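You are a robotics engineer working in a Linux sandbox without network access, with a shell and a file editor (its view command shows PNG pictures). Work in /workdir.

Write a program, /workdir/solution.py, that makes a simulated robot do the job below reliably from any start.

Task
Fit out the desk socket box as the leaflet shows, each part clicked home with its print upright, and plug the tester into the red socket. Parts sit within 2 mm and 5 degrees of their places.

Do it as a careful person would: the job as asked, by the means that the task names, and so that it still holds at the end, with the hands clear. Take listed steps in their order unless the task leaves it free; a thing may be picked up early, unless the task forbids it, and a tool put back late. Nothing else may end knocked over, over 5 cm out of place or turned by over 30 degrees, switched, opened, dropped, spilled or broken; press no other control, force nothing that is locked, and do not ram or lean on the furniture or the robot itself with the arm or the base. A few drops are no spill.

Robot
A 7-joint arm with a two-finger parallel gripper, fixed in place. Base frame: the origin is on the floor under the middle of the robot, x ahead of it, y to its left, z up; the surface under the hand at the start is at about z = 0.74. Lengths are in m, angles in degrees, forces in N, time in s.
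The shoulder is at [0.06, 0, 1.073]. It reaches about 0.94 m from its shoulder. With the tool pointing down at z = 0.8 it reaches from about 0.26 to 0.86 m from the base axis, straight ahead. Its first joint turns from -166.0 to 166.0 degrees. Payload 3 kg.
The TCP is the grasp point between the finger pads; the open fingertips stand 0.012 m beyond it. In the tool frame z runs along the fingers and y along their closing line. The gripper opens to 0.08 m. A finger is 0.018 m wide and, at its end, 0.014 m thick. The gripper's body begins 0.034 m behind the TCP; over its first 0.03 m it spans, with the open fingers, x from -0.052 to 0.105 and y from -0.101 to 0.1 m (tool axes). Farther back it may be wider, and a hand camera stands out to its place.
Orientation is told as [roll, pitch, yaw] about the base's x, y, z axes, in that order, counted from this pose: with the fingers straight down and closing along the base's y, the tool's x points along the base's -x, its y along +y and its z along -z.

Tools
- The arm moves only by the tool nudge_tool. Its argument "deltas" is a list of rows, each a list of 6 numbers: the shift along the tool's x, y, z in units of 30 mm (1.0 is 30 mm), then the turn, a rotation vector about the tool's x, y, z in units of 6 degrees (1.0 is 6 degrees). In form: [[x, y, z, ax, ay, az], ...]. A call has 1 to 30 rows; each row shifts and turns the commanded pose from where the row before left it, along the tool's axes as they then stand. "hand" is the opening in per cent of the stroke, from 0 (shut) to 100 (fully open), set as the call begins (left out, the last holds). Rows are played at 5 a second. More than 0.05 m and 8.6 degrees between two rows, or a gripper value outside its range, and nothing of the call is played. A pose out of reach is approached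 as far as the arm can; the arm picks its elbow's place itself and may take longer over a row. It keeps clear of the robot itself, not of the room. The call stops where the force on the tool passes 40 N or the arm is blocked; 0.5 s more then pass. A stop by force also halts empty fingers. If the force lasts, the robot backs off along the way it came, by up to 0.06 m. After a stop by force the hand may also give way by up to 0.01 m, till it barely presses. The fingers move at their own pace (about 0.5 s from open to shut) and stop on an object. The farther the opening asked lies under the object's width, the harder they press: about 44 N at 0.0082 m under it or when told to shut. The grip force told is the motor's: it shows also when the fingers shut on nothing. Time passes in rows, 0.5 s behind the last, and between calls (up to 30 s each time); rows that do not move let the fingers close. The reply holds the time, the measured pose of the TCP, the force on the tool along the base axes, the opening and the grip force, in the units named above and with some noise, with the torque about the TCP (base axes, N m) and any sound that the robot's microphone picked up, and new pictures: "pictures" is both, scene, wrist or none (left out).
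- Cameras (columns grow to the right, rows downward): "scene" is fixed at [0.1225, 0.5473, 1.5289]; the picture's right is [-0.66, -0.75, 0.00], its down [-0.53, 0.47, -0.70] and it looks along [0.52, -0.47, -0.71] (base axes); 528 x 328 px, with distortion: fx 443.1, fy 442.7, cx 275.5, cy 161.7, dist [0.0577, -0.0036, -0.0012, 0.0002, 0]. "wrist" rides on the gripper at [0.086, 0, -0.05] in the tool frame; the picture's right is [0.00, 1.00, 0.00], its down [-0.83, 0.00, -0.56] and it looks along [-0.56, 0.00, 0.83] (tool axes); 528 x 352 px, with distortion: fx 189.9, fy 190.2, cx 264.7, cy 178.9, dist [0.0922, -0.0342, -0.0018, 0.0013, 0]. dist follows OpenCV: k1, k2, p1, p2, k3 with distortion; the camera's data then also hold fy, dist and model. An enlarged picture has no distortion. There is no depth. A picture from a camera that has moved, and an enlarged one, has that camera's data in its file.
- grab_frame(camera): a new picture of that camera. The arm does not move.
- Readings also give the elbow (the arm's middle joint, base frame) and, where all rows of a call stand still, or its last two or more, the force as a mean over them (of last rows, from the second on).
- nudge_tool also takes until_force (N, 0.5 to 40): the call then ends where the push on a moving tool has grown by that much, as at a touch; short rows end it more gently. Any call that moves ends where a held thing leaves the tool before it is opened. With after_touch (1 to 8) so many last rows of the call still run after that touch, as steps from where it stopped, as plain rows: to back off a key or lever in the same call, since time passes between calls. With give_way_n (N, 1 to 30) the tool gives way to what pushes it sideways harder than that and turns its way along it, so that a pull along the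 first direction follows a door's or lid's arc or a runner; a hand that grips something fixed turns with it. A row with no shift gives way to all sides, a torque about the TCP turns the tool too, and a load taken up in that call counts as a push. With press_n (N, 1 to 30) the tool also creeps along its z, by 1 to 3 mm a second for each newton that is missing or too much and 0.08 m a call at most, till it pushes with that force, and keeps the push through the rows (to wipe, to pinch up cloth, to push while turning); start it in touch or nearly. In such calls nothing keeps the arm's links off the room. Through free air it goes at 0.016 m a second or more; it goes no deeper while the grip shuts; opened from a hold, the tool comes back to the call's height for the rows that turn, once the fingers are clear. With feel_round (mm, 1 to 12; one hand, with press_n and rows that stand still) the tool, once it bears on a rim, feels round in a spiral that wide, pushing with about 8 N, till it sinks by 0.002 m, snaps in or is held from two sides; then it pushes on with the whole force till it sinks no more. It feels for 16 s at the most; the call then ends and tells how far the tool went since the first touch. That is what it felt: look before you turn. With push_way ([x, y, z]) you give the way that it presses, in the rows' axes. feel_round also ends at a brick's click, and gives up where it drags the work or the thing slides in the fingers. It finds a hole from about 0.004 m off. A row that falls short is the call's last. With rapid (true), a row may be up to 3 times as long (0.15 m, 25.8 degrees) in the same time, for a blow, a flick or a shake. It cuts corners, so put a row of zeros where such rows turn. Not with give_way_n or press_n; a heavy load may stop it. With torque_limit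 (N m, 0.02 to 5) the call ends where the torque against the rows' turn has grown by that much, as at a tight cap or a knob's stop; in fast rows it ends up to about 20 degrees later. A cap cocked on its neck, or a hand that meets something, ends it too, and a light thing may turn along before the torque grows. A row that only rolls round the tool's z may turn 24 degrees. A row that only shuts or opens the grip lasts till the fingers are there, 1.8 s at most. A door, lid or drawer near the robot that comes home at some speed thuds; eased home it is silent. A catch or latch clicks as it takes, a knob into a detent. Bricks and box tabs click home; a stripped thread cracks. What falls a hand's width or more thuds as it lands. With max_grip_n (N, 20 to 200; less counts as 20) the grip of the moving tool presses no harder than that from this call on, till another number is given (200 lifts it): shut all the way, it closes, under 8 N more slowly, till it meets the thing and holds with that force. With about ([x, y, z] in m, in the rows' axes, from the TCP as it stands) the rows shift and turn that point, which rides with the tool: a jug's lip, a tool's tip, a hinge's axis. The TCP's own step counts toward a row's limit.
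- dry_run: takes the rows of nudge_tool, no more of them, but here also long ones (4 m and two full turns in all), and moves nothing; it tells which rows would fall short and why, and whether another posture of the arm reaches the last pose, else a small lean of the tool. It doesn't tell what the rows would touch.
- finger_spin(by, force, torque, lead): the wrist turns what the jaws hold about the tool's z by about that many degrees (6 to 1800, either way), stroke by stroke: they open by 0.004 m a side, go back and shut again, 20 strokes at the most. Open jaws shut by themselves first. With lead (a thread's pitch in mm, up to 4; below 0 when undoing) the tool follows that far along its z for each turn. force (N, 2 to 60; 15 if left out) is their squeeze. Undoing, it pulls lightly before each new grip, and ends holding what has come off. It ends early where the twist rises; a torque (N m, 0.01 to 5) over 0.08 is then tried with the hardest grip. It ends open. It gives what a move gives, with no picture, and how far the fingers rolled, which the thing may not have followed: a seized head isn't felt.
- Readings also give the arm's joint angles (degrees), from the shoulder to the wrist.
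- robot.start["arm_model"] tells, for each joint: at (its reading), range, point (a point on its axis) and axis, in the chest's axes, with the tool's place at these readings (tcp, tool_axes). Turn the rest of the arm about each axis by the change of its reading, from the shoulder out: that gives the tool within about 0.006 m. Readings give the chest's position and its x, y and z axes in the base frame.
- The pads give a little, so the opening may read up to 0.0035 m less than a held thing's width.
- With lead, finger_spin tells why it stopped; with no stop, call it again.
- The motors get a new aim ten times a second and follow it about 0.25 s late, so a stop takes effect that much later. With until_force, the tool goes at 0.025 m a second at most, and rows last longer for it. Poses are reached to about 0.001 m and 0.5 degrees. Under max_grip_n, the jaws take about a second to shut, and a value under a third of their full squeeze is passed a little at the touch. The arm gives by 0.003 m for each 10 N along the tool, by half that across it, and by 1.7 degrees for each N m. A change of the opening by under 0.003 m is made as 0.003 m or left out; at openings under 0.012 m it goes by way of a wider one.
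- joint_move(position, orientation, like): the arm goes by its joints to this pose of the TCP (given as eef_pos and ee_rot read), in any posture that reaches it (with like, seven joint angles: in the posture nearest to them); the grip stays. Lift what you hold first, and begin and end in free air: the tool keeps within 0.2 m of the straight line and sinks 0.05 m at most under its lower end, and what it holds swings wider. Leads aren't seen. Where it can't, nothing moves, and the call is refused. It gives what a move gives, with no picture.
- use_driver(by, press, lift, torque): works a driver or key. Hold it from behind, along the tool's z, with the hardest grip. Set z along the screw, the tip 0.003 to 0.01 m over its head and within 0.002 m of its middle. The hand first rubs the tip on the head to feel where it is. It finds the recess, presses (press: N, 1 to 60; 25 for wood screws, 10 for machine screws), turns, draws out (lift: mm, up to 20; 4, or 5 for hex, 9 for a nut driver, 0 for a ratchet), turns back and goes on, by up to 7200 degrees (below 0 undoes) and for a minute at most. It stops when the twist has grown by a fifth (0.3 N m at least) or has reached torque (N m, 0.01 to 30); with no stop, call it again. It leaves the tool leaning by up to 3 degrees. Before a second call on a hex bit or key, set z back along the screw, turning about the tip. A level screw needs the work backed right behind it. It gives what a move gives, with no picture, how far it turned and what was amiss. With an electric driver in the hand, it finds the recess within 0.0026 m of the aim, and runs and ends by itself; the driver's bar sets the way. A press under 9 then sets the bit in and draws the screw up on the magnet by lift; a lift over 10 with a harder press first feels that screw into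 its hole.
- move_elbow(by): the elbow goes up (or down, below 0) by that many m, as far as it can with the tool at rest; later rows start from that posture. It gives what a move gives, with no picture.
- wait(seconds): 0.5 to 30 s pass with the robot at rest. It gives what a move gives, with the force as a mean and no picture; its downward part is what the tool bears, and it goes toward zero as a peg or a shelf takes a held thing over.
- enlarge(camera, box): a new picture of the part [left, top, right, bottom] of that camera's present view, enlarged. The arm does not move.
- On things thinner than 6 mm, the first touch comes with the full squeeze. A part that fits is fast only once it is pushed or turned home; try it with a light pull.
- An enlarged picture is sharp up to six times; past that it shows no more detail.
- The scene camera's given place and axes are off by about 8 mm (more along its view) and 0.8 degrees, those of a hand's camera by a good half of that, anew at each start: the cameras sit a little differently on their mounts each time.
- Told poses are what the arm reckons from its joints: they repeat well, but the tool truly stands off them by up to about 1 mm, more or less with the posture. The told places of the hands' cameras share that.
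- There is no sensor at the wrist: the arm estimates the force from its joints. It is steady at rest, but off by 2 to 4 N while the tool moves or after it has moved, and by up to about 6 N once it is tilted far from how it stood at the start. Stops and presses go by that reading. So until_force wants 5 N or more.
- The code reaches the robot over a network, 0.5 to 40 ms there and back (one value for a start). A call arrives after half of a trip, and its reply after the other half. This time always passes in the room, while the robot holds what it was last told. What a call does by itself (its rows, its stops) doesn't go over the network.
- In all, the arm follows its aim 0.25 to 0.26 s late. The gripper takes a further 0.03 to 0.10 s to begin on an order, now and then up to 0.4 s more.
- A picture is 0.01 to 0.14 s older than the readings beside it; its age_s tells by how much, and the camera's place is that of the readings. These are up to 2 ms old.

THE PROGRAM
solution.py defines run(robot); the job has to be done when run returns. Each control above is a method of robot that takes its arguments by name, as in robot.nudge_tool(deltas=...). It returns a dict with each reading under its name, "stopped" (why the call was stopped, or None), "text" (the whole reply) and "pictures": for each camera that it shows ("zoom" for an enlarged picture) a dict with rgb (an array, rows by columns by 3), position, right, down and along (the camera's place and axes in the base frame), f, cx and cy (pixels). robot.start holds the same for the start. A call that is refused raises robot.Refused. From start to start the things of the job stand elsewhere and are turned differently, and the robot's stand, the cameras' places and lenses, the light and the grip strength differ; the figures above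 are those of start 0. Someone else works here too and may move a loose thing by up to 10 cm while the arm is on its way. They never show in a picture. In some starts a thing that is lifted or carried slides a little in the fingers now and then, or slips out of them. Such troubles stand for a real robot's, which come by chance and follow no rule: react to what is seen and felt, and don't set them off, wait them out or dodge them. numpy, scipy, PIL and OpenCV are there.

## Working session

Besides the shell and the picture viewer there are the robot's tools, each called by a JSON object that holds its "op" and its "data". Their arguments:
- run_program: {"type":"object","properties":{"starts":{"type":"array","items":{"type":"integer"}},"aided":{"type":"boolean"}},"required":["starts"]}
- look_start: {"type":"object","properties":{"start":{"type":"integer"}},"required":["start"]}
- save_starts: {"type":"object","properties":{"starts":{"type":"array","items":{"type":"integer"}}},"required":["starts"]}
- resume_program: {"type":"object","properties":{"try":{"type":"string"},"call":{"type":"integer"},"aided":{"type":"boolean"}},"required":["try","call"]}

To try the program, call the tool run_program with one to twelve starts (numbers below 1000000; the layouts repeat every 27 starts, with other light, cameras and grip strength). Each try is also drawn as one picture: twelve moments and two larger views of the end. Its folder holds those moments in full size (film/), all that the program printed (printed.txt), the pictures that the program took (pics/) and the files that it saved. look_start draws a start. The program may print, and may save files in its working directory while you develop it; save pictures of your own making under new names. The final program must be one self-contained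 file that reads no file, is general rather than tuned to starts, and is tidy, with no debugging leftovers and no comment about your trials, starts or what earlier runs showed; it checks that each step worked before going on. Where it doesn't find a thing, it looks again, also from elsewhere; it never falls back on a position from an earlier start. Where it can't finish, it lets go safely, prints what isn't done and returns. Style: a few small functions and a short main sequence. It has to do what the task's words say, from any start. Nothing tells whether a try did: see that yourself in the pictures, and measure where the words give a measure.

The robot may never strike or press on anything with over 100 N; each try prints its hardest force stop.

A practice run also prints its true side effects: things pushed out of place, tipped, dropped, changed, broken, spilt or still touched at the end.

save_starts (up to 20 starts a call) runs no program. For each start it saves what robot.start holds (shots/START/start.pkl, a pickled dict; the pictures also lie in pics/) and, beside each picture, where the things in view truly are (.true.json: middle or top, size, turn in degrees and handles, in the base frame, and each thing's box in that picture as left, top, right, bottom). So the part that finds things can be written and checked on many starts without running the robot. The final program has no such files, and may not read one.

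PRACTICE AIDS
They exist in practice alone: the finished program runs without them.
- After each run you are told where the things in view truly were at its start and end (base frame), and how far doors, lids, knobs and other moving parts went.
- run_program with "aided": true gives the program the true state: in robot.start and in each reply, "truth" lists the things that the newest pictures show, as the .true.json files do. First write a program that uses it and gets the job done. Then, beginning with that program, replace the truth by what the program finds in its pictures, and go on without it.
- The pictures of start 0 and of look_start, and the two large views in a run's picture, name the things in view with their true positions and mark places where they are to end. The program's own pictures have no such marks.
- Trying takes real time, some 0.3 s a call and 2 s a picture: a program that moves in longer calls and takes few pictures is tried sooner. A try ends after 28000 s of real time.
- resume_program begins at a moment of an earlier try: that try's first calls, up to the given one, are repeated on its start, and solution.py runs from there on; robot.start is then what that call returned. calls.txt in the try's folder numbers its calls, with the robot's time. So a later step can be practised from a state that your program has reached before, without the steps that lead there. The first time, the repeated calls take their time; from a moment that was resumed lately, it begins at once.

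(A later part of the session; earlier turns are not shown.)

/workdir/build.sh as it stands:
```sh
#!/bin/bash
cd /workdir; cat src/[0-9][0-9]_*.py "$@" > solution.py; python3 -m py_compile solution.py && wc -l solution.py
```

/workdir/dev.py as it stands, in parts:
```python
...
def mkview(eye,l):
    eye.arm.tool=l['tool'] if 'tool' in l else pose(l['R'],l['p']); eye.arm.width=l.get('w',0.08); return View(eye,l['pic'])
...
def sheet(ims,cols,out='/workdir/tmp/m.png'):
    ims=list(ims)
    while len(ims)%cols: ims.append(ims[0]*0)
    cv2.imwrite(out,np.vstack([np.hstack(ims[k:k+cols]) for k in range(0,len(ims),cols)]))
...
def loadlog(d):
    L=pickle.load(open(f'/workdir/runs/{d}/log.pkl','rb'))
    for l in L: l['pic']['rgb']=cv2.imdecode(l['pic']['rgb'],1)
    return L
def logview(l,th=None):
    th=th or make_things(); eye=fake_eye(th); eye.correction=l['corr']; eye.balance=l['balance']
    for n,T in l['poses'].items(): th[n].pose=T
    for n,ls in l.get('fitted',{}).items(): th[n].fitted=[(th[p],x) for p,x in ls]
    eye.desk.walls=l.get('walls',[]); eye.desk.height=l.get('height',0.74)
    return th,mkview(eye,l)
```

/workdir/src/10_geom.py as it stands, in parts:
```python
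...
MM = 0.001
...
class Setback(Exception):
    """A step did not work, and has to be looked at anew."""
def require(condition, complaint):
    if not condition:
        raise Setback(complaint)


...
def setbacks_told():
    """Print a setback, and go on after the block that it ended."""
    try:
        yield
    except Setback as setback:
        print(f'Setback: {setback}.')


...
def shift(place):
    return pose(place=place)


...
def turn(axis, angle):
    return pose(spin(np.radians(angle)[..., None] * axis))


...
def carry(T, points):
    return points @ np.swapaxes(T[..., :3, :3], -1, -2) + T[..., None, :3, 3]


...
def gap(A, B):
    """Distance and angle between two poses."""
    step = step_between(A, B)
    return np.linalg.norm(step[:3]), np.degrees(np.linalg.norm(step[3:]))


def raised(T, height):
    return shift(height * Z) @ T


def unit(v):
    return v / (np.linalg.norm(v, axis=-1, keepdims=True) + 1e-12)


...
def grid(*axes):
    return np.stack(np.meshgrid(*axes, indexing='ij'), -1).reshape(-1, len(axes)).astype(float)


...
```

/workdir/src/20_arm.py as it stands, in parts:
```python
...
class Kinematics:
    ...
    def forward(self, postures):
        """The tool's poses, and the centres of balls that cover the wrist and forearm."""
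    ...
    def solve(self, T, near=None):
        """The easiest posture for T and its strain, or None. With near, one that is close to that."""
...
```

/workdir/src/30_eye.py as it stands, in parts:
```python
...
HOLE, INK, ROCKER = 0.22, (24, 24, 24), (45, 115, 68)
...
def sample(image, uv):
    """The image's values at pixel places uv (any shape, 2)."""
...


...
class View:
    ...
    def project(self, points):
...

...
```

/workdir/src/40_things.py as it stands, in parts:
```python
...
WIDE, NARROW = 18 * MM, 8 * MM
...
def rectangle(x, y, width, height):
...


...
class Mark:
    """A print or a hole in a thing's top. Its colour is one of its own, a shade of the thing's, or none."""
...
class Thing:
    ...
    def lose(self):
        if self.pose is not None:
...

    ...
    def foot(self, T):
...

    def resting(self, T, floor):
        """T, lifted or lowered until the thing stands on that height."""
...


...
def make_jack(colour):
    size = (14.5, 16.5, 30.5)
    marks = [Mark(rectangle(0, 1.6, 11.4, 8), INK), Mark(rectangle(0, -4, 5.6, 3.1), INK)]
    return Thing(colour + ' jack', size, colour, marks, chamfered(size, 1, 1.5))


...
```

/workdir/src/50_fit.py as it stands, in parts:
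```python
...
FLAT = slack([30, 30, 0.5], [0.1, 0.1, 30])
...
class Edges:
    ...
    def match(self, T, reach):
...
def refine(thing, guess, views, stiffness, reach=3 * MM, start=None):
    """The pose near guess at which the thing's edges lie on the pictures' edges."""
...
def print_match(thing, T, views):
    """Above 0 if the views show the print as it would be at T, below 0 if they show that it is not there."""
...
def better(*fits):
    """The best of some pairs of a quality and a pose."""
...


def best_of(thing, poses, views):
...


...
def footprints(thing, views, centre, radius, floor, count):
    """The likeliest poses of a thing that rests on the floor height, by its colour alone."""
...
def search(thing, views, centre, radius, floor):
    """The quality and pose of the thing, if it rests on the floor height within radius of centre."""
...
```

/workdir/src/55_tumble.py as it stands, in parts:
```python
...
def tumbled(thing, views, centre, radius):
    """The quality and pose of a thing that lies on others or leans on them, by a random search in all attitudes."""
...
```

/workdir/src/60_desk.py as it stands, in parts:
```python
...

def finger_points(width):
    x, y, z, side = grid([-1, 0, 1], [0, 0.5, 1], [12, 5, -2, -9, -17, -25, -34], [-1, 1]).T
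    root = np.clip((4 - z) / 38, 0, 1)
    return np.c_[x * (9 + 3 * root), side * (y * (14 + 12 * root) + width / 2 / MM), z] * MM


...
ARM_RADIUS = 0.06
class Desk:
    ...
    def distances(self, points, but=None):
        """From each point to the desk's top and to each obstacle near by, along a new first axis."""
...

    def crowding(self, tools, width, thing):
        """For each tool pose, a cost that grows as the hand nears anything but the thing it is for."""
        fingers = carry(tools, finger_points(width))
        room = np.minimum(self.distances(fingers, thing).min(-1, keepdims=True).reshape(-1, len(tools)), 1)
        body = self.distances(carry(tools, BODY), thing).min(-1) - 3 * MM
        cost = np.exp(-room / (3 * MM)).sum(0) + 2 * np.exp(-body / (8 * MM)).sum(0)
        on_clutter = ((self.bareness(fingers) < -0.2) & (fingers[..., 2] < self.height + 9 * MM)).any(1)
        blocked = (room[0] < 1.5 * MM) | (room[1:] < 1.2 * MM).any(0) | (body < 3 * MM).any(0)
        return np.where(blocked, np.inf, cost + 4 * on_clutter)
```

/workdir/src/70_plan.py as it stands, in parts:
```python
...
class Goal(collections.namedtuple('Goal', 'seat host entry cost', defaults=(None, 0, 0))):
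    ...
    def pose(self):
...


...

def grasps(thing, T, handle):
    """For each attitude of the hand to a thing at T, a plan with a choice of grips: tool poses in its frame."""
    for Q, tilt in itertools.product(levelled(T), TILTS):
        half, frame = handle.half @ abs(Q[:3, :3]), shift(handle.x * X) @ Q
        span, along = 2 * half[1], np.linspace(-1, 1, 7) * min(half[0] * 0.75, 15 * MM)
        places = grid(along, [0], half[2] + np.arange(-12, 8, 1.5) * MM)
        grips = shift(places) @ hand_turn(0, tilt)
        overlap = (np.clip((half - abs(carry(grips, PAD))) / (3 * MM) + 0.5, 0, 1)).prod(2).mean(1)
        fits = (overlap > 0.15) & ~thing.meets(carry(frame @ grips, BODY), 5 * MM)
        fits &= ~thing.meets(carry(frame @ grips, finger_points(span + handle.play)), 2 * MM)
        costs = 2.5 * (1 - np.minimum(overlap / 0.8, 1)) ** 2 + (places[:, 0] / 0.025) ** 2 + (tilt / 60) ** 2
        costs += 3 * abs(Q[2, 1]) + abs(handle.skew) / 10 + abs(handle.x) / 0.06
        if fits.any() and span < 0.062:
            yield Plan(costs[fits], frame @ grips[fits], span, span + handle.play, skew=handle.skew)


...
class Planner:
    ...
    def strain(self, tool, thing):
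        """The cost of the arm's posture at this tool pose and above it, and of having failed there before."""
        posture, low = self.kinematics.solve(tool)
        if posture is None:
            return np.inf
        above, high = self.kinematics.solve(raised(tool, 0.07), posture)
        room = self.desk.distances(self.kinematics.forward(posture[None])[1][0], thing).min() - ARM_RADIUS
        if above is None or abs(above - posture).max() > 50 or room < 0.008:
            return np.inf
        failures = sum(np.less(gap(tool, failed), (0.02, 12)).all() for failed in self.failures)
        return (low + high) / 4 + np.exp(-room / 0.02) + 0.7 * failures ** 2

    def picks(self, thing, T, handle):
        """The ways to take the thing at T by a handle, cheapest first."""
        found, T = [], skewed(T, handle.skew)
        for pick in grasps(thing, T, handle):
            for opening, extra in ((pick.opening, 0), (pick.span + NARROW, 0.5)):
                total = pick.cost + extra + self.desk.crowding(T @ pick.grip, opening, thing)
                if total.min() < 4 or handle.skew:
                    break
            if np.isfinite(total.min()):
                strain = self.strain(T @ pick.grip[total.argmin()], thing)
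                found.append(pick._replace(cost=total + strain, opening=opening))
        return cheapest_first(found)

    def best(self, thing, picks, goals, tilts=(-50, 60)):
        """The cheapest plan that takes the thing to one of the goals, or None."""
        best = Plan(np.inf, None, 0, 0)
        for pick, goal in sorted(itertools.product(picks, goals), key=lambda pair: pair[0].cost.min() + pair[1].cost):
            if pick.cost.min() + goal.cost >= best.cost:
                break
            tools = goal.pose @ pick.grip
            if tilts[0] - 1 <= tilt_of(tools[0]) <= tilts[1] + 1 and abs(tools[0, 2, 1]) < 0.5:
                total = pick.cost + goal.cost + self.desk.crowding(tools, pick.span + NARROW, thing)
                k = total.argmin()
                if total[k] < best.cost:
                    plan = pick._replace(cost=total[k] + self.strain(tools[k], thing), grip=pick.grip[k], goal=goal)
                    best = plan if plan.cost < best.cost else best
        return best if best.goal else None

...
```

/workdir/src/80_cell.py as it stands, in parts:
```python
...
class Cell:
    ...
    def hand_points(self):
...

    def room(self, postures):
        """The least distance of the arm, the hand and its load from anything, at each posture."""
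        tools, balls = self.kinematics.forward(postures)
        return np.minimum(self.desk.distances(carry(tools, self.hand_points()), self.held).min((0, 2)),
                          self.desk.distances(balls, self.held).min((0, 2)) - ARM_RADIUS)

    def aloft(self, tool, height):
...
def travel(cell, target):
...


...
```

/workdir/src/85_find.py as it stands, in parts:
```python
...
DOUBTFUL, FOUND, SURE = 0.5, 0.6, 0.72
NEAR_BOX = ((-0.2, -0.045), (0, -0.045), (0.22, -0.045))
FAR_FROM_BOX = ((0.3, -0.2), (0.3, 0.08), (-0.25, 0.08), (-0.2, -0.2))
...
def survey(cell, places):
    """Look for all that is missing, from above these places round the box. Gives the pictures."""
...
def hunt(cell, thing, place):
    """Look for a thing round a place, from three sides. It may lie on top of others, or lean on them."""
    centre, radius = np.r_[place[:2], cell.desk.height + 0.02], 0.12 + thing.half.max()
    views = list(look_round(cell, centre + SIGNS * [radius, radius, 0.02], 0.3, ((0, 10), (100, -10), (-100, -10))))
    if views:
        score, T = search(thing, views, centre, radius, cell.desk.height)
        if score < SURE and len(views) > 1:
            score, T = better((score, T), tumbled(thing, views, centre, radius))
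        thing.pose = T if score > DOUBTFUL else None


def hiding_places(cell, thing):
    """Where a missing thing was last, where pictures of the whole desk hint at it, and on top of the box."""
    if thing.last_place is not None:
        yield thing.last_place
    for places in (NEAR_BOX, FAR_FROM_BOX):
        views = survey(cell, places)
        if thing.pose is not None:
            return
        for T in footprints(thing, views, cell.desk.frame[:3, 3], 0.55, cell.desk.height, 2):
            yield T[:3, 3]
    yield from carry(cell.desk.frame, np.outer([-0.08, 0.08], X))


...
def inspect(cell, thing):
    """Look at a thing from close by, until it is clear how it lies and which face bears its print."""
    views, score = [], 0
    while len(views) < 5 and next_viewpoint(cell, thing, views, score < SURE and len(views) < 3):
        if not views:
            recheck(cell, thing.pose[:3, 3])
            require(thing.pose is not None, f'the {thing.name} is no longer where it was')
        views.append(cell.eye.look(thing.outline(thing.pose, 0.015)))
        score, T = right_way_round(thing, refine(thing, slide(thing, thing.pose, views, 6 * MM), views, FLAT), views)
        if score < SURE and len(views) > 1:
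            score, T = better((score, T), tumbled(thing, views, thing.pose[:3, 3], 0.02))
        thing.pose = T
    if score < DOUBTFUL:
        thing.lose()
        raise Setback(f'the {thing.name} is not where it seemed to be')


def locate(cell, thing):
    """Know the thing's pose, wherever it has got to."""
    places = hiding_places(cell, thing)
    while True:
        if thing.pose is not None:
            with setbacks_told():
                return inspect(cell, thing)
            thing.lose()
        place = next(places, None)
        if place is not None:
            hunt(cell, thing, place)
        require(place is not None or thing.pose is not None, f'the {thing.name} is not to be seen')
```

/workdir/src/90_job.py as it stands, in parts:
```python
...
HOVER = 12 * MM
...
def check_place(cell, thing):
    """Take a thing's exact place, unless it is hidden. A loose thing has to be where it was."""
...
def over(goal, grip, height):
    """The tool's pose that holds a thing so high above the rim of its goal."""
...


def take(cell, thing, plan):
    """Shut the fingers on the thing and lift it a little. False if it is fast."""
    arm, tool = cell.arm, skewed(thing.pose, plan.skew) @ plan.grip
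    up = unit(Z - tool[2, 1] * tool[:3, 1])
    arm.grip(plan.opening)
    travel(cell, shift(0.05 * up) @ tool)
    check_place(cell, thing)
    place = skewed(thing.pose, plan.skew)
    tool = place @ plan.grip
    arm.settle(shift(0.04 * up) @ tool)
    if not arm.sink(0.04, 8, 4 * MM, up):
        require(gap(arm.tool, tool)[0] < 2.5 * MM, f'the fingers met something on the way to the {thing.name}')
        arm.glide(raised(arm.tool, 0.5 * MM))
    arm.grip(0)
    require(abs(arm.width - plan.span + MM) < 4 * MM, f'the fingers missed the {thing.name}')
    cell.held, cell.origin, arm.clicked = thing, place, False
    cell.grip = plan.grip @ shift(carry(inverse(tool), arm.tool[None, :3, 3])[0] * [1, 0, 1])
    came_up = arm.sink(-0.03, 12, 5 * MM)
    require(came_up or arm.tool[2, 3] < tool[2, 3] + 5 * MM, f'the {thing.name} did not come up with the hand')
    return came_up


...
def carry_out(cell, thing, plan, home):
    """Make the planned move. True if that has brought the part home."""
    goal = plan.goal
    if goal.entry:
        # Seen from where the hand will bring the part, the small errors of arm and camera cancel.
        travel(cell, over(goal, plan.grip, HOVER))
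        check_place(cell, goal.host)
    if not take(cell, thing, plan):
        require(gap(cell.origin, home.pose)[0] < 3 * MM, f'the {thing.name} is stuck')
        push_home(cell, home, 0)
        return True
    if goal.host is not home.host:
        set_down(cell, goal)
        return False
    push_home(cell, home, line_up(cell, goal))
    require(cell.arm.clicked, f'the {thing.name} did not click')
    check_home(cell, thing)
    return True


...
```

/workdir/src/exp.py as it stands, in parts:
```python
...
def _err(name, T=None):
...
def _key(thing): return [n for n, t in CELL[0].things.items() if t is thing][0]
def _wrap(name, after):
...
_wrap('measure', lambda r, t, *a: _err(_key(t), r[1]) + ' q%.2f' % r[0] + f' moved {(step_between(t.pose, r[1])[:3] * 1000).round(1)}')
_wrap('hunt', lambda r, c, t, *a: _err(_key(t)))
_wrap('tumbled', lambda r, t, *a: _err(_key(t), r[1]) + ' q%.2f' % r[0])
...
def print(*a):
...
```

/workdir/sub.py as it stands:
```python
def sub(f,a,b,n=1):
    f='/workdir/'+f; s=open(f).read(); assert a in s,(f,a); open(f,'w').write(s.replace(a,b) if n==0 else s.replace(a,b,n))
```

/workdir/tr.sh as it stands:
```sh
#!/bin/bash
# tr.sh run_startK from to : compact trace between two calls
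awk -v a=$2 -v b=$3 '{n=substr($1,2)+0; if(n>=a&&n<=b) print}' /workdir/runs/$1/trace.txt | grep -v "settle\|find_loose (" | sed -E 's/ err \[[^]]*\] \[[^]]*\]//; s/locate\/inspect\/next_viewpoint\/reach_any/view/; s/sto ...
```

```bash
cd /workdir; ./tr.sh 020_start15 490 560 170 | grep -E "pic|tumbled|hunt |PRINT|inspect |plan|check_hold|measure"; ./tr.sh 020_start15 610 660 170 | grep -E "pic|tumbled|hunt |PRINT|inspect |plan|check_hold|measure"; cat showm.py
```

```text
[496] pic 104 check_home
[496] measure switch: d[-1. 0.3 -1.2] tilt 0.9/0 yaw -90.3/-90.0 z 0.774 q0.72 moved [0. 1.1 -0.1]
[498] pic 105 recheck
[499] pic 106 inspect
[501] pic 107 inspect
[501] tumbled yellow: d[-1. 0.2 0.8] tilt 89.8/90 yaw 24.1/143.0 z 0.747 q0.71
[503] pic 108 inspect
[503] inspect yellow: d[-1. 0.2 0.7] tilt 89.8/90 yaw 22.0/143.0 z 0.747 q0.77
[503] plan yellow jack cost 1.6 grip [-10.2 0. -3.8] span 16 skew 0 tilts 10 10 goal [0.529 0.341 0.747]
[507] pic 109 check_place
[507] measure yellow: d[-1.2 -0.1 1.1] tilt 89.9/90 yaw 32.5/143.0 z 0.747 q0.77 moved [-0.1 -0.2 0.4]
[518] pic 110 check_hold
[518] PRINT Setback: the yellow jack is the other way round.
[529] pic 111 recheck
[530] pic 112 inspect
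[532] pic 113 inspect
[532] tumbled yellow: d[-1.2 0.2 0.8] tilt 89.6/90 yaw 16.9/144.0 z 0.747 q0.66
[534] pic 114 inspect
[534] tumbled yellow: d[-1. 0.4 0.] tilt 90.5/90 yaw -30.1/144.0 z 0.747 q0.69
[534] inspect yellow: d[-1. 0.4 0.] tilt 90.5/90 yaw -30.1/144.0 z 0.747 q0.79
[534] plan yellow jack cost 1.7 grip [10.2 0. -3.8] span 16 skew 0 tilts -10 -10 goal [0.529 0.341 0.747]
[538] pic 115 check_place
[538] measure yellow: d[-1.4 1.1 1.3] tilt 90.4/90 yaw -26.2/144.0 z 0.747 q0.84 moved [-0.4 0.6 1.3]
[549] pic 116 check_hold
[549] check_hold yellow: d[-1.2 0.4 0.6] tilt 89.4/89 yaw 139.5/149.0 z 0.758 grip [10.8 0.2 -5.3] q0.80
[560] pic 117 recheck
[617] pic 127 check_home
[617] measure yellow: d[-1. 0.2 0.1] tilt 0.2/0 yaw -90.4/-90.0 z 0.791 q0.60 moved [0.1 0.9 -0.]
[619] pic 128 recheck
[620] pic 129 inspect
[622] pic 130 inspect
[622] inspect blue: d[-1.8 0.4 1.2] tilt 90.0/90 yaw 38.5/115.0 z 0.747 q0.80
[622] plan blue jack cost 2.0 grip [-10.2 0. 7.6] span 16 skew 0 tilts -30 60 goal [0.573 -0.215 0.781]
[626] pic 131 check_place
[626] measure blue: d[-1.5 -0.2 1.2] tilt 90.2/90 yaw 110.5/115.0 z 0.747 q0.78 moved [0.3 -0.6 0.]
[637] pic 132 check_hold
[637] PRINT Setback: the blue jack is the other way round.
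[648] pic 133 recheck
[649] pic 134 inspect
[649] inspect blue: d[-1. 0.6 1.4] tilt 90.3/90 yaw -71.1/115.0 z 0.747 q0.87
[649] plan blue jack cost 2.8 grip [10.2 0. 7.6] span 16 skew 0 tilts -30 60 goal [0.573 -0.215 0.781]
[653] pic 135 check_place
[653] measure blue: d[-0.9 -0.4 1.5] tilt 90.4/90 yaw -71.0/115.0 z 0.747 q0.80 moved [0.1 -1. 0.]
# showm.py "[(run,pic),...]" cols scale [raw]
from dev import *
import sys,functools
loadlog=functools.cache(loadlog); ims=[]; sc=float(sys.argv[3])
for r,k in eval(sys.argv[1]):
    L=loadlog(r); l=L[k]; nxt=L[min(k+1,len(L)-1)]; th,v=logview(l)
    if not 'measure' in l['tag']:
        for n,T in nxt['poses'].items():
            if T is not None and not (nxt['held'] and not l['held']): th[n].pose=T
    im=overlay(v,list(th.values()) if len(sys.argv)<5 else [])
    cv2.putText(im,f"{r} {k} {l['tag'].split('/')[-3]}",(4,14),0,0.5,(0,255,255),1); ims.append(cv2.resize(im,None,fx=sc,fy=sc,interpolation=cv2.INTER_AREA))
sheet(ims,int(sys.argv[2]))
```

```bash
cd /workdir; python3 showm.py "[('020_start15',k) for k in (106,107,108,129,130,134)]" 3 0.8 raw
```

```text
(no output)
```

View /workdir/tmp/m.png

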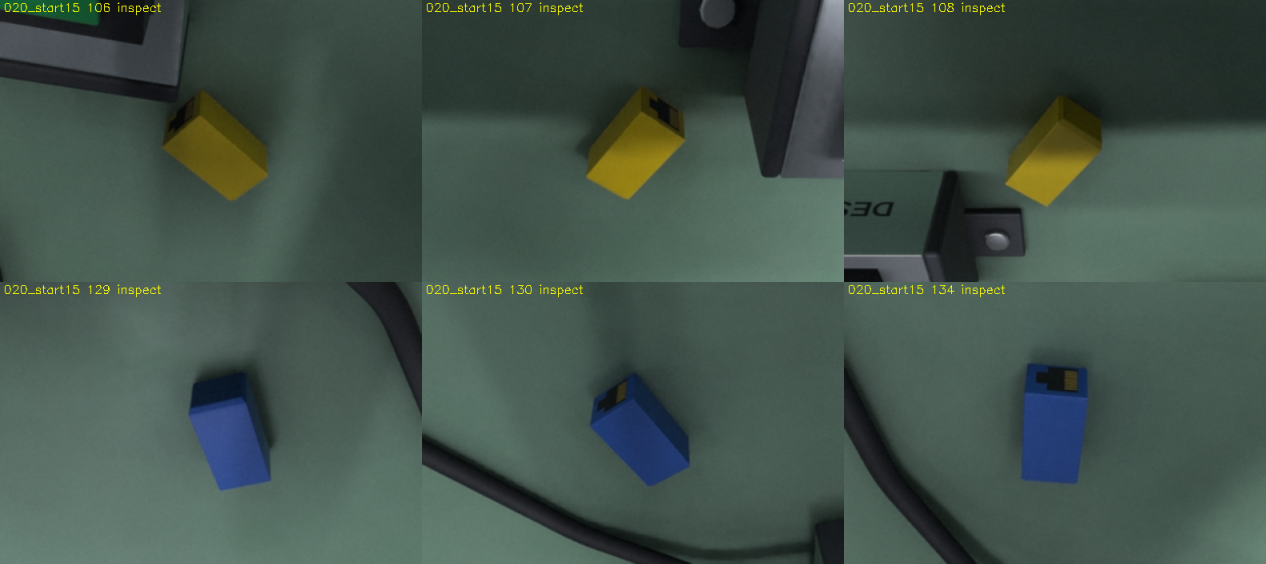

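```bash
cd /workdir; cat > t23.py <<'EOF'
# rectified views of the jack's print
from dev import *
import sys,re
ims=[]
for run in ('019_start3','019_start10','019_start12','020_start15'):
    L=loadlog(run); n=0
    for name in ('yellow','blue'):
        ks=[k for k,l in enumerate(L) if 'inspect' in l['tag'] and 'recheck' not in l['tag'] and L[min(k+1,len(L)-1)]['poses'][name] is not None and L[min(k+1,len(L)-1)]['poses'][name][2,2]>0.9 and l['poses'][name] is not None and abs(L[k+1]['poses'][name]-l['poses'][name]).max()>0 and l['poses'][name][2,3]>0.77]
        if not ks: continue
        k=ks[0]; th,v=logview(L[k]); T=L[k+1]['poses'][name]
        t=np.linspace(-10,10,300)*MM
        P=grid(t[::-1],t,[th[name].half[2]])[:,[1,0,2]]
        im=(sample(v.image,v.project(carry(T,P)))*v.eye.balance).reshape(300,300,3)
        print(run,name,k,[im[int(150-y*15),150-10:150+10].mean(0).round() for y in (7,4.5,3,0,-3.5)])
        im=np.ascontiguousarray(np.clip(im,0,255).astype(np.uint8)[...,::-1])
        for a in range(-8,9,2):
            cv2.line(im,(150+a*15,0),(150+a*15,6),(0,0,255)); cv2.line(im,(0,150+a*15),(6,150+a*15),(0,0,255))
        for m in th[name].marks: cv2.polylines(im,[np.int32(m.outline*[15,-15]+150)],True,(255,0,255))
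        ims.append(im)
sheet(ims,4)
EOF
python3 t23.py
```

```text
019_start3 yellow 66 [array([166., 140.,  35.], dtype=float32), array([91., 77., 49.], dtype=float32), array([92., 79., 50.], dtype=float32), array([40., 37., 37.], dtype=float32), array([40., 39., 39.], dtype=float32)]
019_start3 blue 79 [array([ 56.,  79., 136.], dtype=float32), array([89., 75., 48.], dtype=float32), array([86., 73., 46.], dtype=float32), array([41., 39., 39.], dtype=float32), array([40., 38., 38.], dtype=float32)]
019_start10 yellow 61 [array([145., 120.,  35.], dtype=float32), array([60., 51., 30.], dtype=float32), array([58., 49., 29.], dtype=float32), array([18., 18., 18.], dtype=float32), array([17., 17., 17.], dtype=float32)]
019_start10 blue 78 [array([ 42.,  63., 109.], dtype=float32), array([63., 54., 33.], dtype=float32), array([63., 52., 31.], dtype=float32), array([18., 18., 17.], dtype=float32), array([16., 16., 16.], dtype=float32)]
019_start12 yellow 91 [array([131., 114.,  30.], dtype=float32), array([72., 63., 38.], dtype=float32), array([72., 63., 39.], dtype=float32), array([29., 30., 29.], dtype=float32), array([31., 32., 30.], dtype=float32)]
019_start12 blue 103 [array([ 46.,  69., 115.], dtype=float32), array([86., 76., 47.], dtype=float32), array([88., 77., 48.], dtype=float32), array([35., 36., 34.], dtype=float32), array([36., 36., 35.], dtype=float32)]
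020_start15 yellow 123 [array([120., 100.,  26.], dtype=float32), array([67., 56., 34.], dtype=float32), array([67., 56., 34.], dtype=float32), array([28., 28., 27.], dtype=float32), array([27., 27., 26.], dtype=float32)]
020_start15 blue 139 [array([35., 53., 91.], dtype=float32), array([64., 54., 33.], dtype=float32), array([65., 54., 33.], dtype=float32), array([27., 27., 26.], dtype=float32), array([28., 28., 28.], dtype=float32)]
```

View /workdir/tmp/m.png

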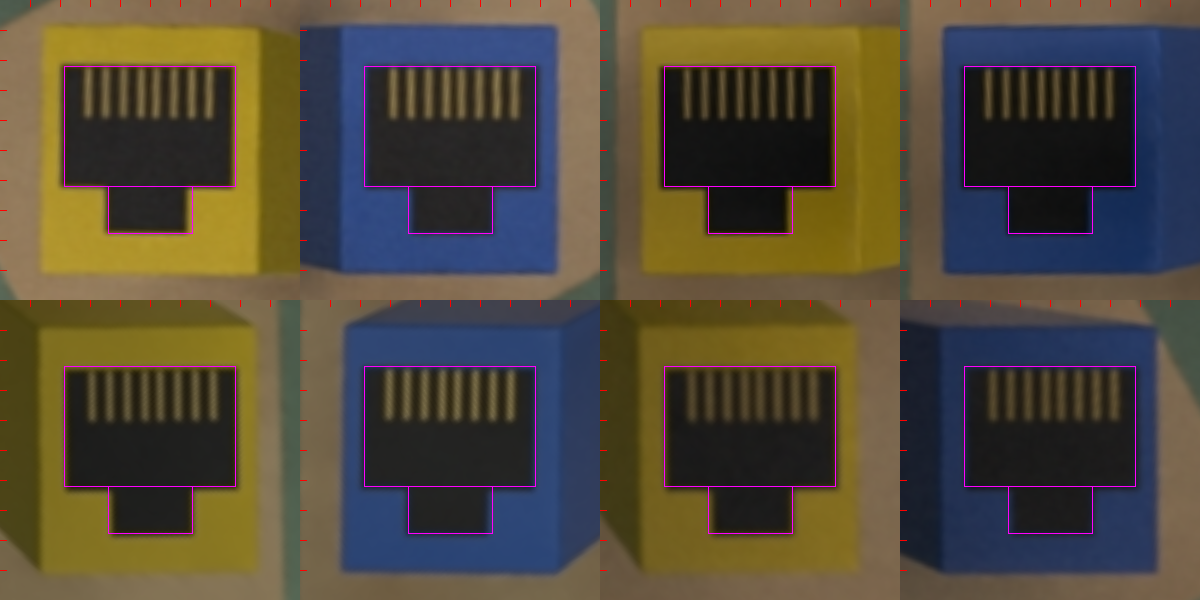

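```bash
cd /workdir; cat > t24.py <<'EOF'
# margins of the way round in logged inspections: t24.py names runs...
from dev import *
import sys,re,multiprocessing as mp
def one(run):
    L=loadlog(run); pics=[]; out=[]
    for line in open(f'/workdir/runs/{run}/trace.txt'):
        m=re.match(r'\[\d+\] pic (\d+) (\w+)',line)
        if m:
            if m[2]=='inspect': pics.append(int(m[1]))
            else: pics=[]
        m=re.match(r'\[(\d+)\] inspect (\w+):',line)
        if m and m[2] in sys.argv[1].split(',') and pics and pics[-1]+1<len(L):
            name=m[2]; th,v=logview(L[pics[-1]]); V=[mkview(v.eye,L[k]) for k in pics]; t=th[name]; T=L[pics[-1]+1]['poses'][name]
            if T is None: continue
            poses=[t.resting(T@Q,t.foot(T)) for Q in t.lookalikes]
            fits=[best_of(t,[refine(t,P,V,FLAT,4*MM)],V) for P in poses]
            sc=np.array([f[0]*(1+0.7*print_match(t,f[1],V)) for f in fits])
            same=np.array([gap(f[1],T)[1]<20 or t.dark_foot and gap(f[1]@turn(Z,180),T)[1]<20 for f in fits])
            k=np.flatnonzero(~same)[sc[~same].argmax()]
            out.append((sc[same].max()/sc[k],f'{run} {name} {pics} up{T[2,2]:.0f} q{max(f[0] for f,s in zip(fits,same) if s):.2f} rival z.z {fits[k][1][:3,2]@T[:3,2]:.0f} x.x {fits[k][1][:3,0]@T[:3,0]:.0f}'))
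    return out
R=sorted(sum(mp.Pool(2).map(one,sys.argv[2:],1),[]))
for r,s in R[:12]: print('%.3f'%r,s)
print(len(R),'median %.2f'%np.median([r for r,_ in R]))
EOF
export OMP_NUM_THREADS=1 OPENBLAS_NUM_THREADS=1; RUNS=$(cd runs; ls -d 017_* 019_* 020_*); python3 t24.py yellow,blue $RUNS
python3 - <<'EOF'
from sub import sub
sub('src/40_things.py', """    marks = [Mark(rectangle(0, 1.6, 11.4, 8), INK), Mark(rectangle(0, -4, 5.6, 3.1), INK)]
""", """    marks = [Mark(rectangle(0, 1.6, 11.4, 8), (40, 40, 40)), Mark(rectangle(0, -4, 5.6, 3.1), (40, 40, 40)),
             Mark(rectangle(0, 3.85, 8.8, 3.5), (108, 92, 56), sharp=False)]
""")
EOF
python3 t24.py yellow,blue $RUNS
```

```text
0.996 017_start5 blue [84] up-0 q0.85 rival z.z 1 x.x -1
1.000 019_start11 yellow [54] up0 q0.92 rival z.z 1 x.x -1
1.000 019_start12 yellow [80] up0 q0.90 rival z.z 1 x.x -1
1.003 019_start10 blue [67] up-0 q0.88 rival z.z 1 x.x -1
1.003 020_start15 blue [129, 130] up-0 q0.86 rival z.z 1 x.x -1
1.006 020_start17 blue [137] up-0 q0.87 rival z.z 1 x.x -1
1.008 017_start5 yellow [67, 68] up-0 q0.79 rival z.z 1 x.x -1
1.010 019_start11 blue [70, 71, 72] up0 q0.89 rival z.z 1 x.x -1
1.011 017_start7 yellow [73] up-0 q0.85 rival z.z 1 x.x -1
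1.013 017_start7 blue [92] up-0 q0.86 rival z.z 1 x.x -1
1.014 020_start17 blue [149, 150] up0 q0.89 rival z.z 1 x.x -1
1.016 019_start12 blue [98] up-0 q0.86 rival z.z 1 x.x -1
109 median 1.12
0.835 017_start4 blue [98, 99] up-0 q0.82 rival z.z 1 x.x -1
0.853 020_start15 blue [129, 130] up-0 q0.87 rival z.z 1 x.x -1
0.857 017_start7 blue [92] up-0 q0.87 rival z.z 1 x.x -1
0.859 020_start16 blue [113] up-0 q0.87 rival z.z 1 x.x -1
0.861 019_start9 blue [61, 62] up-0 q0.88 rival z.z 1 x.x -1
0.862 017_start5 blue [84] up-0 q0.86 rival z.z 1 x.x -1
0.869 017_start9 blue [70, 71] up-0 q0.89 rival z.z 1 x.x -1
0.936 020_start15 yellow [106, 107, 108] up0 q0.74 rival z.z 1 x.x -1
0.951 017_start4 yellow [80, 81] up-0 q0.90 rival z.z 1 x.x -1
1.000 019_start11 yellow [54] up0 q0.92 rival z.z 1 x.x -1
1.000 019_start12 yellow [80] up0 q0.90 rival z.z 1 x.x -1
1.084 017_start7 yellow [73] up-0 q0.87 rival z.z 1 x.x -1
109 median 1.22
```

```bash
cd /workdir; sed -i 's/^for r,s in R\[:12\]: print/for r,s in [x for x in R if " up1 " in x[1]][:7]+[x for x in R if "z.z 1 " not in x[1]][:7]: print/' t24.py; export OMP_NUM_THREADS=1 OPENBLAS_NUM_THREADS=1; RUNS=$(cd runs; ls -d 019_* 020_*); time python3 t24.py yellow,blue,switch,charger,data,tester,red,white,bezel $RUNS
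```

```text
0.998 020_start19 bezel [192] up1 q0.87 rival z.z 1 x.x -1
1.002 020_start16 bezel [167] up1 q0.81 rival z.z 1 x.x -1
1.025 020_start15 bezel [193] up1 q0.85 rival z.z 1 x.x -1
1.025 020_start17 bezel [183, 184, 185] up1 q0.56 rival z.z 1 x.x -1
1.031 020_start15 bezel [175] up1 q0.83 rival z.z 1 x.x -1
1.038 020_start17 bezel [191, 192, 193] up1 q0.61 rival z.z 1 x.x -1
1.051 020_start17 bezel [207] up1 q0.76 rival z.z 1 x.x -1
1.275 020_start19 charger [74] up1 q0.87 rival z.z -1 x.x -1
1.303 020_start19 charger [57] up-0 q0.91 rival z.z -1 x.x -1
1.304 020_start18 charger [43] up-0 q0.93 rival z.z -1 x.x 1
1.304 019_start12 charger [48] up-0 q0.91 rival z.z -1 x.x -1
1.341 019_start13 charger [28] up-0 q0.93 rival z.z -1 x.x 1
1.362 019_start11 charger [28] up0 q0.93 rival z.z -1 x.x -1
1.382 019_start10 charger [32] up-0 q0.92 rival z.z -1 x.x 1
291 median 1.23
real	0m48.937s
user	1m22.773s
sys	0m1.656s
```

```bash
cd /workdir; ./tr.sh 020_start19 796 900 170 | grep -E "tumbled|hunt |PRINT|inspect |plan|check_hold|push_home"; echo; ./tr.sh 020_start16 716 850 170 | grep -E "tumbled|hunt |PRINT|inspect |plan|check_hold|push_home"; python3 showm.py "[('020_start19',192),('020_start16',167),('020_start15',193),('020_start15',175)]" 2 0.9
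```

```text
[796] PRINT DROP bezel box
[798] PRINT Setback: dropped.
[808] hunt bezel: d[-1.5 -0.4 -1.] tilt 0.0/180 yaw -42.4/-42.0 z 0.746
[811] inspect bezel: d[-1.3 0.2 -0.8] tilt 0.0/180 yaw -42.5/-42.0 z 0.746 q0.93
[811] plan bezel cost 2.2 grip [0. -10. 10.5] span 60 skew 0 tilts 0 0 goal [0.161 0.571 0.746]
[826] pic 185 check_hold
[826] check_hold bezel: d[-1.6 -0.5 -0.6] tilt 0.2/180 yaw 119.4/119.0 z 0.759 grip [-0.3 -13. 10.3] q0.79
[838] inspect bezel: d[-1.4 -0.6 -0.9] tilt 0.0/180 yaw 120.4/120.0 z 0.746 q0.91
[838] plan bezel cost 1.9 grip [0. 0. 10.5] span 58 skew 0 tilts 0 0 goal [0.437 0.573 0.786]
[858] pic 190 check_hold
[858] check_hold bezel: d[-0.8 0.3 -0.4] tilt 0.3/180 yaw -44.8/-45.0 z 0.812 grip [1.1 0.7 9.9] q0.79
[863] push_home/sink/follow t1190 [438.5 573.2 795.3] F [-2.5 -7.2 20.7] w57.3 
[864] push_home/follow t1190 [438.9 573. 796.] F [0.5 -1.4 -1.] w57.3 
[865] push_home/sink/follow t1194 [438.8 573.2 794.9] F [-2.9 -6.8 4.4] w57.3 the force on the tool changed by as much 
[866] push_home/follow t1195 [438.8 573.2 794.9] F [-1.2 -4.6 2.2] w57.3 
[867] push_home/let_go/follow t1195 [438.8 573.2 794.9] F [-2.5 -6.4 3.4] w57.3 
[868] push_home/let_go/grip t1196 [438.7 573.1 794.7] F [0.5 -1.5 -0.2] w67.3 
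[869] push_home/let_go/follow t1198 [438.5 573.9 833.8] F [0.4 -0.1 -1.7] w67.3 
[869] PRINT Setback: the bezel did not click.
[875] inspect bezel: d[-0.9 0.5 -0.8] tilt 0.1/180 yaw -45.0/-45.0 z 0.786 q0.87
[875] plan bezel cost 1.7 grip [0. 0. 7.5] span 58 skew 0 tilts 20 20 goal [0.437 0.573 0.786]
[890] push_home/sink/follow t1220 [437. 574.1 793.1] F [-3.3 -8.7 25.7] w58.0 
[891] push_home/follow t1221 [437. 574.1 793.1] F [3.3 4.1 1.] w58.0 
[892] push_home/sink/follow t1224 [437. 574.1 792.9] F [-0.5 -2.3 6.2] w58.0 the force on the tool changed by as much 
[893] push_home/follow t1225 [437. 574.1 792.9] F [1.6 0.9 1.9] w58.0 
[894] push_home/let_go/follow t1226 [437. 574.1 792.9] F [1.6 1.2 2.] w58.0 
[895] push_home/let_go/grip t1227 [436.9 573.9 792.5] F [0.4 -1.6 0.1] w67.9 
[896] push_home/let_go/follow t1228 [436.6 573. 831.8] F [0.1 0.1 -0.9] w67.9 
[900] inspect tester: d[-1.4 -0.3 -0.1] tilt 90.0/90 yaw -73.7/-74.0 z 0.757 q0.77
[900] plan tester cost 3.8 grip [0. 15.5 4.5] span 38 skew 0 tilts -30 60 goal [0.593 0.291 0.784]

[716] PRINT DROP bezel box
[718] PRINT Setback: dropped.
[728] tumbled bezel: d[-0.2 -1.3 -1.2] tilt 3.4/3 yaw -90.6/-90.0 z 0.809 q0.83
[728] hunt bezel: d[-0.2 -1.3 -1.2] tilt 3.4/3 yaw -90.6/-90.0 z 0.809
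[731] inspect bezel: d[-0.9 -1.2 -1.5] tilt 3.3/3 yaw -90.5/-90.0 z 0.809 q0.89
[731] plan bezel cost 0.8 grip [0. 0. 6.] span 58 skew 0 tilts 3 -0 goal [0.665 -0.007 0.785]
[738] PRINT Setback: the bezel is not where it was.
[747] hunt bezel: d[-0.4 -0.2 -1.2] tilt 0.1/180 yaw -89.3/-89.0 z 0.746
[750] inspect bezel: d[-0.9 -1.3 -1.2] tilt 0.2/180 yaw -89.5/-89.0 z 0.746 q0.90
[750] plan bezel cost 2.6 grip [0. -5. 12.] span 60 skew 0 tilts -10 -10 goal [0.552 0.307 0.745]
[765] pic 160 check_hold
[765] check_hold bezel: d[0. -1.8 -0.6] tilt 0.5/180 yaw 29.7/30.0 z 0.757 grip [0.5 -3.2 12.3] q0.80
[777] inspect bezel: d[0.4 -0.5 -1.4] tilt 0.1/180 yaw 29.8/30.0 z 0.746 q0.92
[777] plan bezel cost 1.6 grip [0. 0. 10.5] span 58 skew 0 tilts -10 -10 goal [0.665 -0.007 0.785]
[796] pic 165 check_hold
[796] check_hold bezel: d[-0.1 -1.6 -1.2] tilt 0.3/180 yaw -90.6/-90.0 z 0.812 grip [-0.7 -0.2 9.9] q0.59
[802] push_home/sink/follow t1138 [665.2 -6.5 794.6] F [-1.1 -1.2 1.2] w57.3 the force on the tool changed by as much 
[803] push_home/follow t1139 [664.9 -6.5 794.6] F [-2. -1.5 1.5] w57.3 
[804] push_home/sink/follow t1142 [665.3 -6.3 794.1] F [-5.2 0.5 4.6] w57.3 the force on the tool changed by as much 
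[805] push_home/follow t1143 [665.3 -6.6 794.1] F [-5.2 0.4 4.5] w57.3 
[806] push_home/let_go/follow t1144 [665.3 -6.7 794.1] F [-5.1 -0.1 4.3] w57.3 
[807] push_home/let_go/grip t1145 [665.3 -6.8 794.1] F [-0.7 -0.5 0.2] w67.2 
[808] push_home/let_go/follow t1147 [666. -6.5 833.5] F [-0.9 0.2 -1.3] w67.2 
[808] PRINT Setback: the bezel did not click.
[814] inspect bezel: d[-0.7 -1.9 -0.9] tilt 0.1/180 yaw -90.7/-90.0 z 0.786 q0.81
[814] plan bezel cost 1.7 grip [0. 0. 7.5] span 58 skew 0 tilts 20 20 goal [0.665 -0.007 0.785]
[826] push_home/sink/follow t1168 [664.7 -6.6 791.5] F [-7. -0.2 4.2] w57.8 the force on the tool changed by as much a
[827] push_home/follow t1169 [664.7 -6.6 791.4] F [-9.5 -0.8 3.2] w57.8 
[828] push_home/sink/follow t1172 [664.8 -6.7 791.3] F [-10. -0.2 4.1] w57.8 the force on the tool passed its limit at
[829] push_home/follow t1172 [664.8 -6.7 791.3] F [-8. 0. 5.3] w57.8 
[830] push_home/let_go/follow t1173 [664.8 -6.7 791.3] F [-8.6 -0.1 3.9] w57.8 
[831] push_home/let_go/grip t1174 [664.8 -6.7 791.3] F [-0.8 -0.7 0.6] w67.8 
[832] push_home/let_go/follow t1176 [665.8 -6.1 831.1] F [-0.6 -1. -0.8] w67.8 
[836] inspect tester: d[0.1 -0.5 -0.8] tilt 90.1/90 yaw -20.6/-20.0 z 0.757 q0.77
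[836] plan tester cost 1.6 grip [0. 14. 4.5] span 38 skew 0 tilts -30 60 goal [0.574 -0.316 0.783]
```

View /workdir/tmp/m.png

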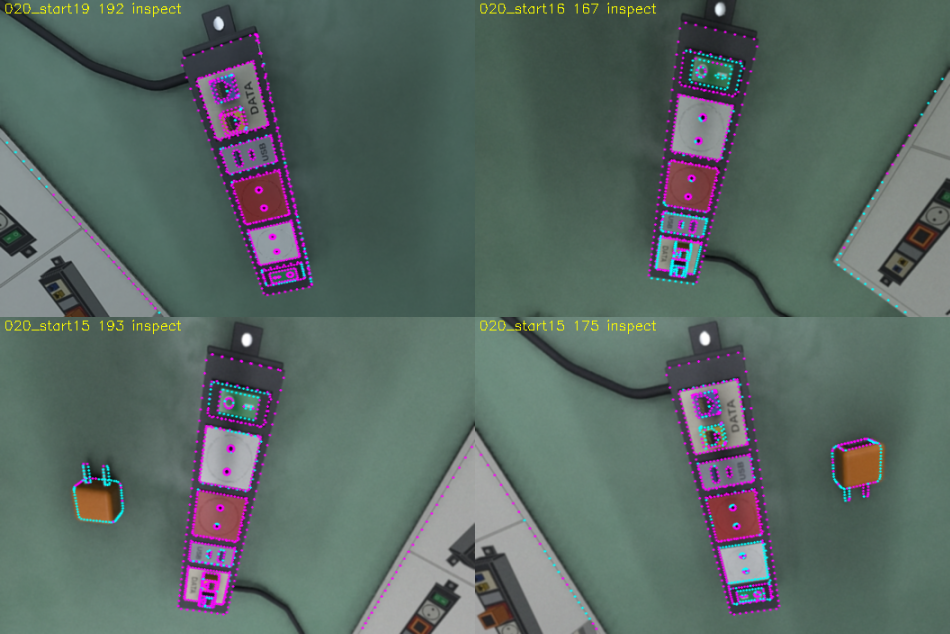

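```bash
cd /workdir; python3 - <<'EOF'
from sub import sub
# shut-finger clearance
sub('src/60_desk.py', '''def finger_points(width):
    x, y, z, side = grid([-1, 0, 1], [0, 0.5, 1], [12, 5, -2, -9, -17, -25, -34], [-1, 1]).T
    root = np.clip((4 - z) / 38, 0, 1)
    return np.c_[x * (9 + 3 * root), side * (y * (14 + 12 * root) + width / 2 / MM), z] * MM
''', '''def finger_points(width, across=(0, 0.5, 1)):
    """Points in the fingers at this opening, at some shares of their thickness from the pads."""
    x, y, z, side = grid([-1, 0, 1], across, [12, 5, -2, -9, -17, -25, -34], [-1, 1]).T
    root = np.clip((4 - z) / 38, 0, 1)
    return np.c_[x * (9 + 3 * root), side * (y * (14 + 12 * root) + width / 2 / MM), z] * MM
''')
sub('src/60_desk.py', '''    def crowding(self, tools, width, thing):
        """For each tool pose, a cost that grows as the hand nears anything but the thing it is for."""
        fingers = carry(tools, finger_points(width))
        room = np.minimum(self.distances(fingers, thing).min(-1, keepdims=True).reshape(-1, len(tools)), 1)
''', '''    def crowding(self, tools, span, opening, thing):
        """For each tool pose, a cost that grows as the hand, shut or open, nears anything but the thing it is for."""
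        fingers = carry(tools, np.vstack([finger_points(span - MM, [0]), finger_points(opening)]))
        room = self.distances(fingers, thing).min(-1)
''')
sub('src/70_plan.py', "self.desk.crowding(T @ pick.grip, opening, thing)", "self.desk.crowding(T @ pick.grip, pick.span, opening, thing)")
sub('src/70_plan.py', "self.desk.crowding(tools, pick.span + NARROW, thing)", "self.desk.crowding(tools, pick.span, pick.span + NARROW, thing)")
# approach direction
sub('src/70_plan.py', '''def grasps(thing, T, handle):''', '''def way_up(tool):
    """The steepest direction that runs along the finger pads."""
    return unit(Z - tool[2, 1] * tool[:3, 1])


def grasps(thing, T, handle):''')
sub('src/70_plan.py', "self.kinematics.solve(raised(tool, 0.07), posture)", "self.kinematics.solve(shift(0.07 * way_up(tool)) @ tool, posture)")
sub('src/90_job.py', "    up = unit(Z - tool[2, 1] * tool[:3, 1])\n", "    up = way_up(tool)\n")
# clear descent
sub('src/80_cell.py', '''    def room(self, postures):
        """The least distance of the arm, the hand and its load from anything, at each posture."""
        tools, balls = self.kinematics.forward(postures)
        return np.minimum(self.desk.distances(carry(tools, self.hand_points()), self.held).min((0, 2)),
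                          self.desk.distances(balls, self.held).min((0, 2)) - ARM_RADIUS)
''', '''    def hand_room(self, tools):
        """The least distance of the hand and its load from anything, at each tool pose."""
        return self.desk.distances(carry(tools, self.hand_points()), self.held).min((0, 2))

    def room(self, postures):
        """The least distance of the arm, the hand and its load from anything, at each posture."""
        tools, balls = self.kinematics.forward(postures)
        return np.minimum(self.hand_room(tools), self.desk.distances(balls, self.held).min((0, 2)) - ARM_RADIUS)
''')
sub('src/90_job.py', '''    if goal.entry:
        # Seen from where the hand will bring the part, the small errors of arm and camera cancel.
        travel(cell, over(goal, plan.grip, HOVER))
        check_place(cell, goal.host)
''', '''    if goal.entry and cell.hand_room(over(goal, plan.grip, HOVER)[None])[0] > 3 * MM:
        # Seen from where the hand will bring the part, the small errors of arm and camera cancel.
        travel(cell, over(goal, plan.grip, HOVER))
        check_place(cell, goal.host)
''')
sub('src/85_find.py', '''def hiding_places(cell, thing):
    """Where a missing thing was last, where pictures of the whole desk hint at it, and on top of the box."""
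    if thing.last_place is not None:
        yield thing.last_place
    for places in (NEAR_BOX, FAR_FROM_BOX):
        views = survey(cell, places)
        if thing.pose is not None:
            return
        for T in footprints(thing, views, cell.desk.frame[:3, 3], 0.55, cell.desk.height, 2):
            yield T[:3, 3]
    yield from carry(cell.desk.frame, np.outer([-0.08, 0.08], X))
''', '''def guesses(cell, thing):
    """Poses for a thing, or None: as it is known, near its last place, anywhere on the desk, on top of the box."""
    yield thing.pose
    if thing.last_place is not None:
        yield hunt(cell, thing, thing.last_place)
    for places in (NEAR_BOX, FAR_FROM_BOX):
        views = survey(cell, places)
        yield thing.pose
        for T in footprints(thing, views, cell.desk.frame[:3, 3], 0.55, cell.desk.height, 2):
            yield hunt(cell, thing, T[:3, 3])
    for place in carry(cell.desk.frame, np.outer([-0.08, 0.08], X)):
        yield hunt(cell, thing, place)
''')
sub('src/85_find.py', '''    if views:
        score, T = search(thing, views, centre, radius, cell.desk.height)
        if score < SURE and len(views) > 1:
            score, T = better((score, T), tumbled(thing, views, centre, radius))
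        thing.pose = T if score > DOUBTFUL else None
''', '''    score, T = search(thing, views, centre, radius, cell.desk.height) if views else (0, None)
    if score < SURE and len(views) > 1:
        score, T = better((score, T), tumbled(thing, views, centre, radius))
    return T if score > DOUBTFUL else None
''')
sub('src/85_find.py', '''    """Look for a thing round a place, from three sides. It may lie on top of others, or lean on them."""''',
 '''    """A thing's pose or None, from three looks round a place. It may lie on top of others, or lean on them."""''')
sub('src/85_find.py', '''    places = hiding_places(cell, thing)
    while True:
        if thing.pose is not None:
            with setbacks_told():
                return inspect(cell, thing)
            thing.lose()
        place = next(places, None)
        if place is not None:
            hunt(cell, thing, place)
        require(place is not None or thing.pose is not None, f'the {thing.name} is not to be seen')

''', '''    for T in guesses(cell, thing):
        if T is not None:
            thing.pose = T
            with setbacks_told():
                return inspect(cell, thing)
            thing.lose()
    raise Setback(f'the {thing.name} is not to be seen')
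''')
sub('src/85_find.py', '''    if score < DOUBTFUL:
        thing.lose()
        raise Setback(f'the {thing.name} is not where it seemed to be')
''', '''    require(score > DOUBTFUL, f'the {thing.name} is not where it seemed to be')
''')
sub('src/exp.py', "_wrap('hunt', lambda r, c, t, *a: _err(_key(t)))", "_wrap('hunt', lambda r, c, t, *a: _err(_key(t), r))")
EOF
grep -n "inspect(" src/[0-9]*.py; cat t7.py | head -30; cat t20.py | head -20
```

```text
src/85_find.py:146:def inspect(cell, thing):
src/85_find.py:167:                return inspect(cell, thing)
# offline planner on far placements: t7.py states...
from dev import *
import sys
def chain(c,name):
    th=c.things; thing=th[name]; seat=SEATS[name]; host=th[seat.host]; out=''; worst=0
    homes=[Goal(shift(np.array(seat.place)*MM)@turn(Z,yaw),host,seat.entry*MM) for yaw in (0,180)[:1+thing.dark_foot]]
    for k in range(5):
        try: p=c.planner.next_move(thing,homes,th['block'])
        except Setback: return out+' NOWAY',99
        A,B=thing.pose@p.grip,p.goal.pose@p.grip
        kind='H' if p.goal.host is host else 'B' if p.goal.host else 'D'
        out+=f' {kind}{p.cost:.1f}({tilt_of(A):.0f},{tilt_of(B):.0f})'+'s'*bool(p.skew)+(f'[{p.grip[0,3]*1000:.0f},{p.span*1000:.0f}]' if thing.long else ''); thing.pose=p.goal.pose; worst=max(worst,p.cost)
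        if kind=='H': return out,worst
    return out+' LOOP',99
if __name__=='__main__':
  rng=np.random.default_rng(0); res=collections.defaultdict(list); t0=time.time()
  for d in sys.argv[1:]:
    c=state_cell(f'runs/{d}/state_red.pkl'); th=c.things; P0={n:t.pose for n,t in th.items()}
    if any(P0[n] is None for n in SEATS): print('skip',d); continue
    for src in SEATS:
        r=np.linalg.norm(P0[src][:2,3]-[0.06,0])
        if r<0.8 or src=='bezel': continue
        for name in ('red','charger','yellow','tester'):
          for yaw in rng.uniform(0,360)+np.arange(0,360,72):
            for n in th: th[n].pose=P0[n]
            for n in SEATS:
                if n==name: break
                th[n].pose=th[SEATS[n].host].pose@shift(np.array(SEATS[n].place)*MM)
            if th[src].pose is P0[src]: th[src].pose=P0[name]
            side={'red':np.eye(4),'tester':turn(X,90)}.get(name,turn(Y,-90))
from t7 import *
for d in sys.argv[1:]:
    c=state_cell(f'runs/{d}/state_bezel.pkl'); t0=time.time(); print(d,chain(c,'bezel')[0],'%.0fs'%(time.time()-t0),flush=True)
```

```bash
cd /workdir; export OMP_NUM_THREADS=1 OPENBLAS_NUM_THREADS=1; (python3 t20.py 019_start{3,9,10,11,12,13} 020_start{14,15,16,17,19} > tmp/a.txt &) ; timeout 400 python3 t7.py 019_start3 019_start10 020_start15 | tail -8; cat tmp/a.txt; ./build.sh src/exp.py
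```

```text
start3 charger 0.809 yellow 116  D10.3(10,10)s B2.5(-30,60) H1.1(0,0)
start3 charger 0.809 yellow 260  D9.3(10,10) B2.5(-30,60) H1.1(0,0)
red 15 0 [1.5 1.8]
charger 15 0 [5.2 6.1]
yellow 15 0 [6.4 7.9]
tester 15 0 [3.8 5. ]
359.03511595726013
019_start3  D2.5(20,20)[0,60] H1.5(0,0)[0,58] 9s
019_start9  D2.8(10,10)[0,60] H1.5(0,-0)[0,58] 9s
019_start10  H1.6(0,0)[0,58] 1s
019_start11  D6.2(30,30)[-53,60] H1.6(0,0)[0,58] 10s
019_start12  H1.5(0,-0)[0,58] 1s
019_start13  H2.8(0,0)[0,58] 1s
020_start14  D3.6(30,30)[0,60] H1.5(0,-0)[0,58] 11s
020_start15  H1.7(0,-0)[0,58] 1s
020_start16  H3.3(10,10)[10,58] 1s
020_start17  NOWAY 20s
020_start19  D2.7(10,10)[0,60] H1.5(0,-0)[0,58] 10s
1769 solution.py
```

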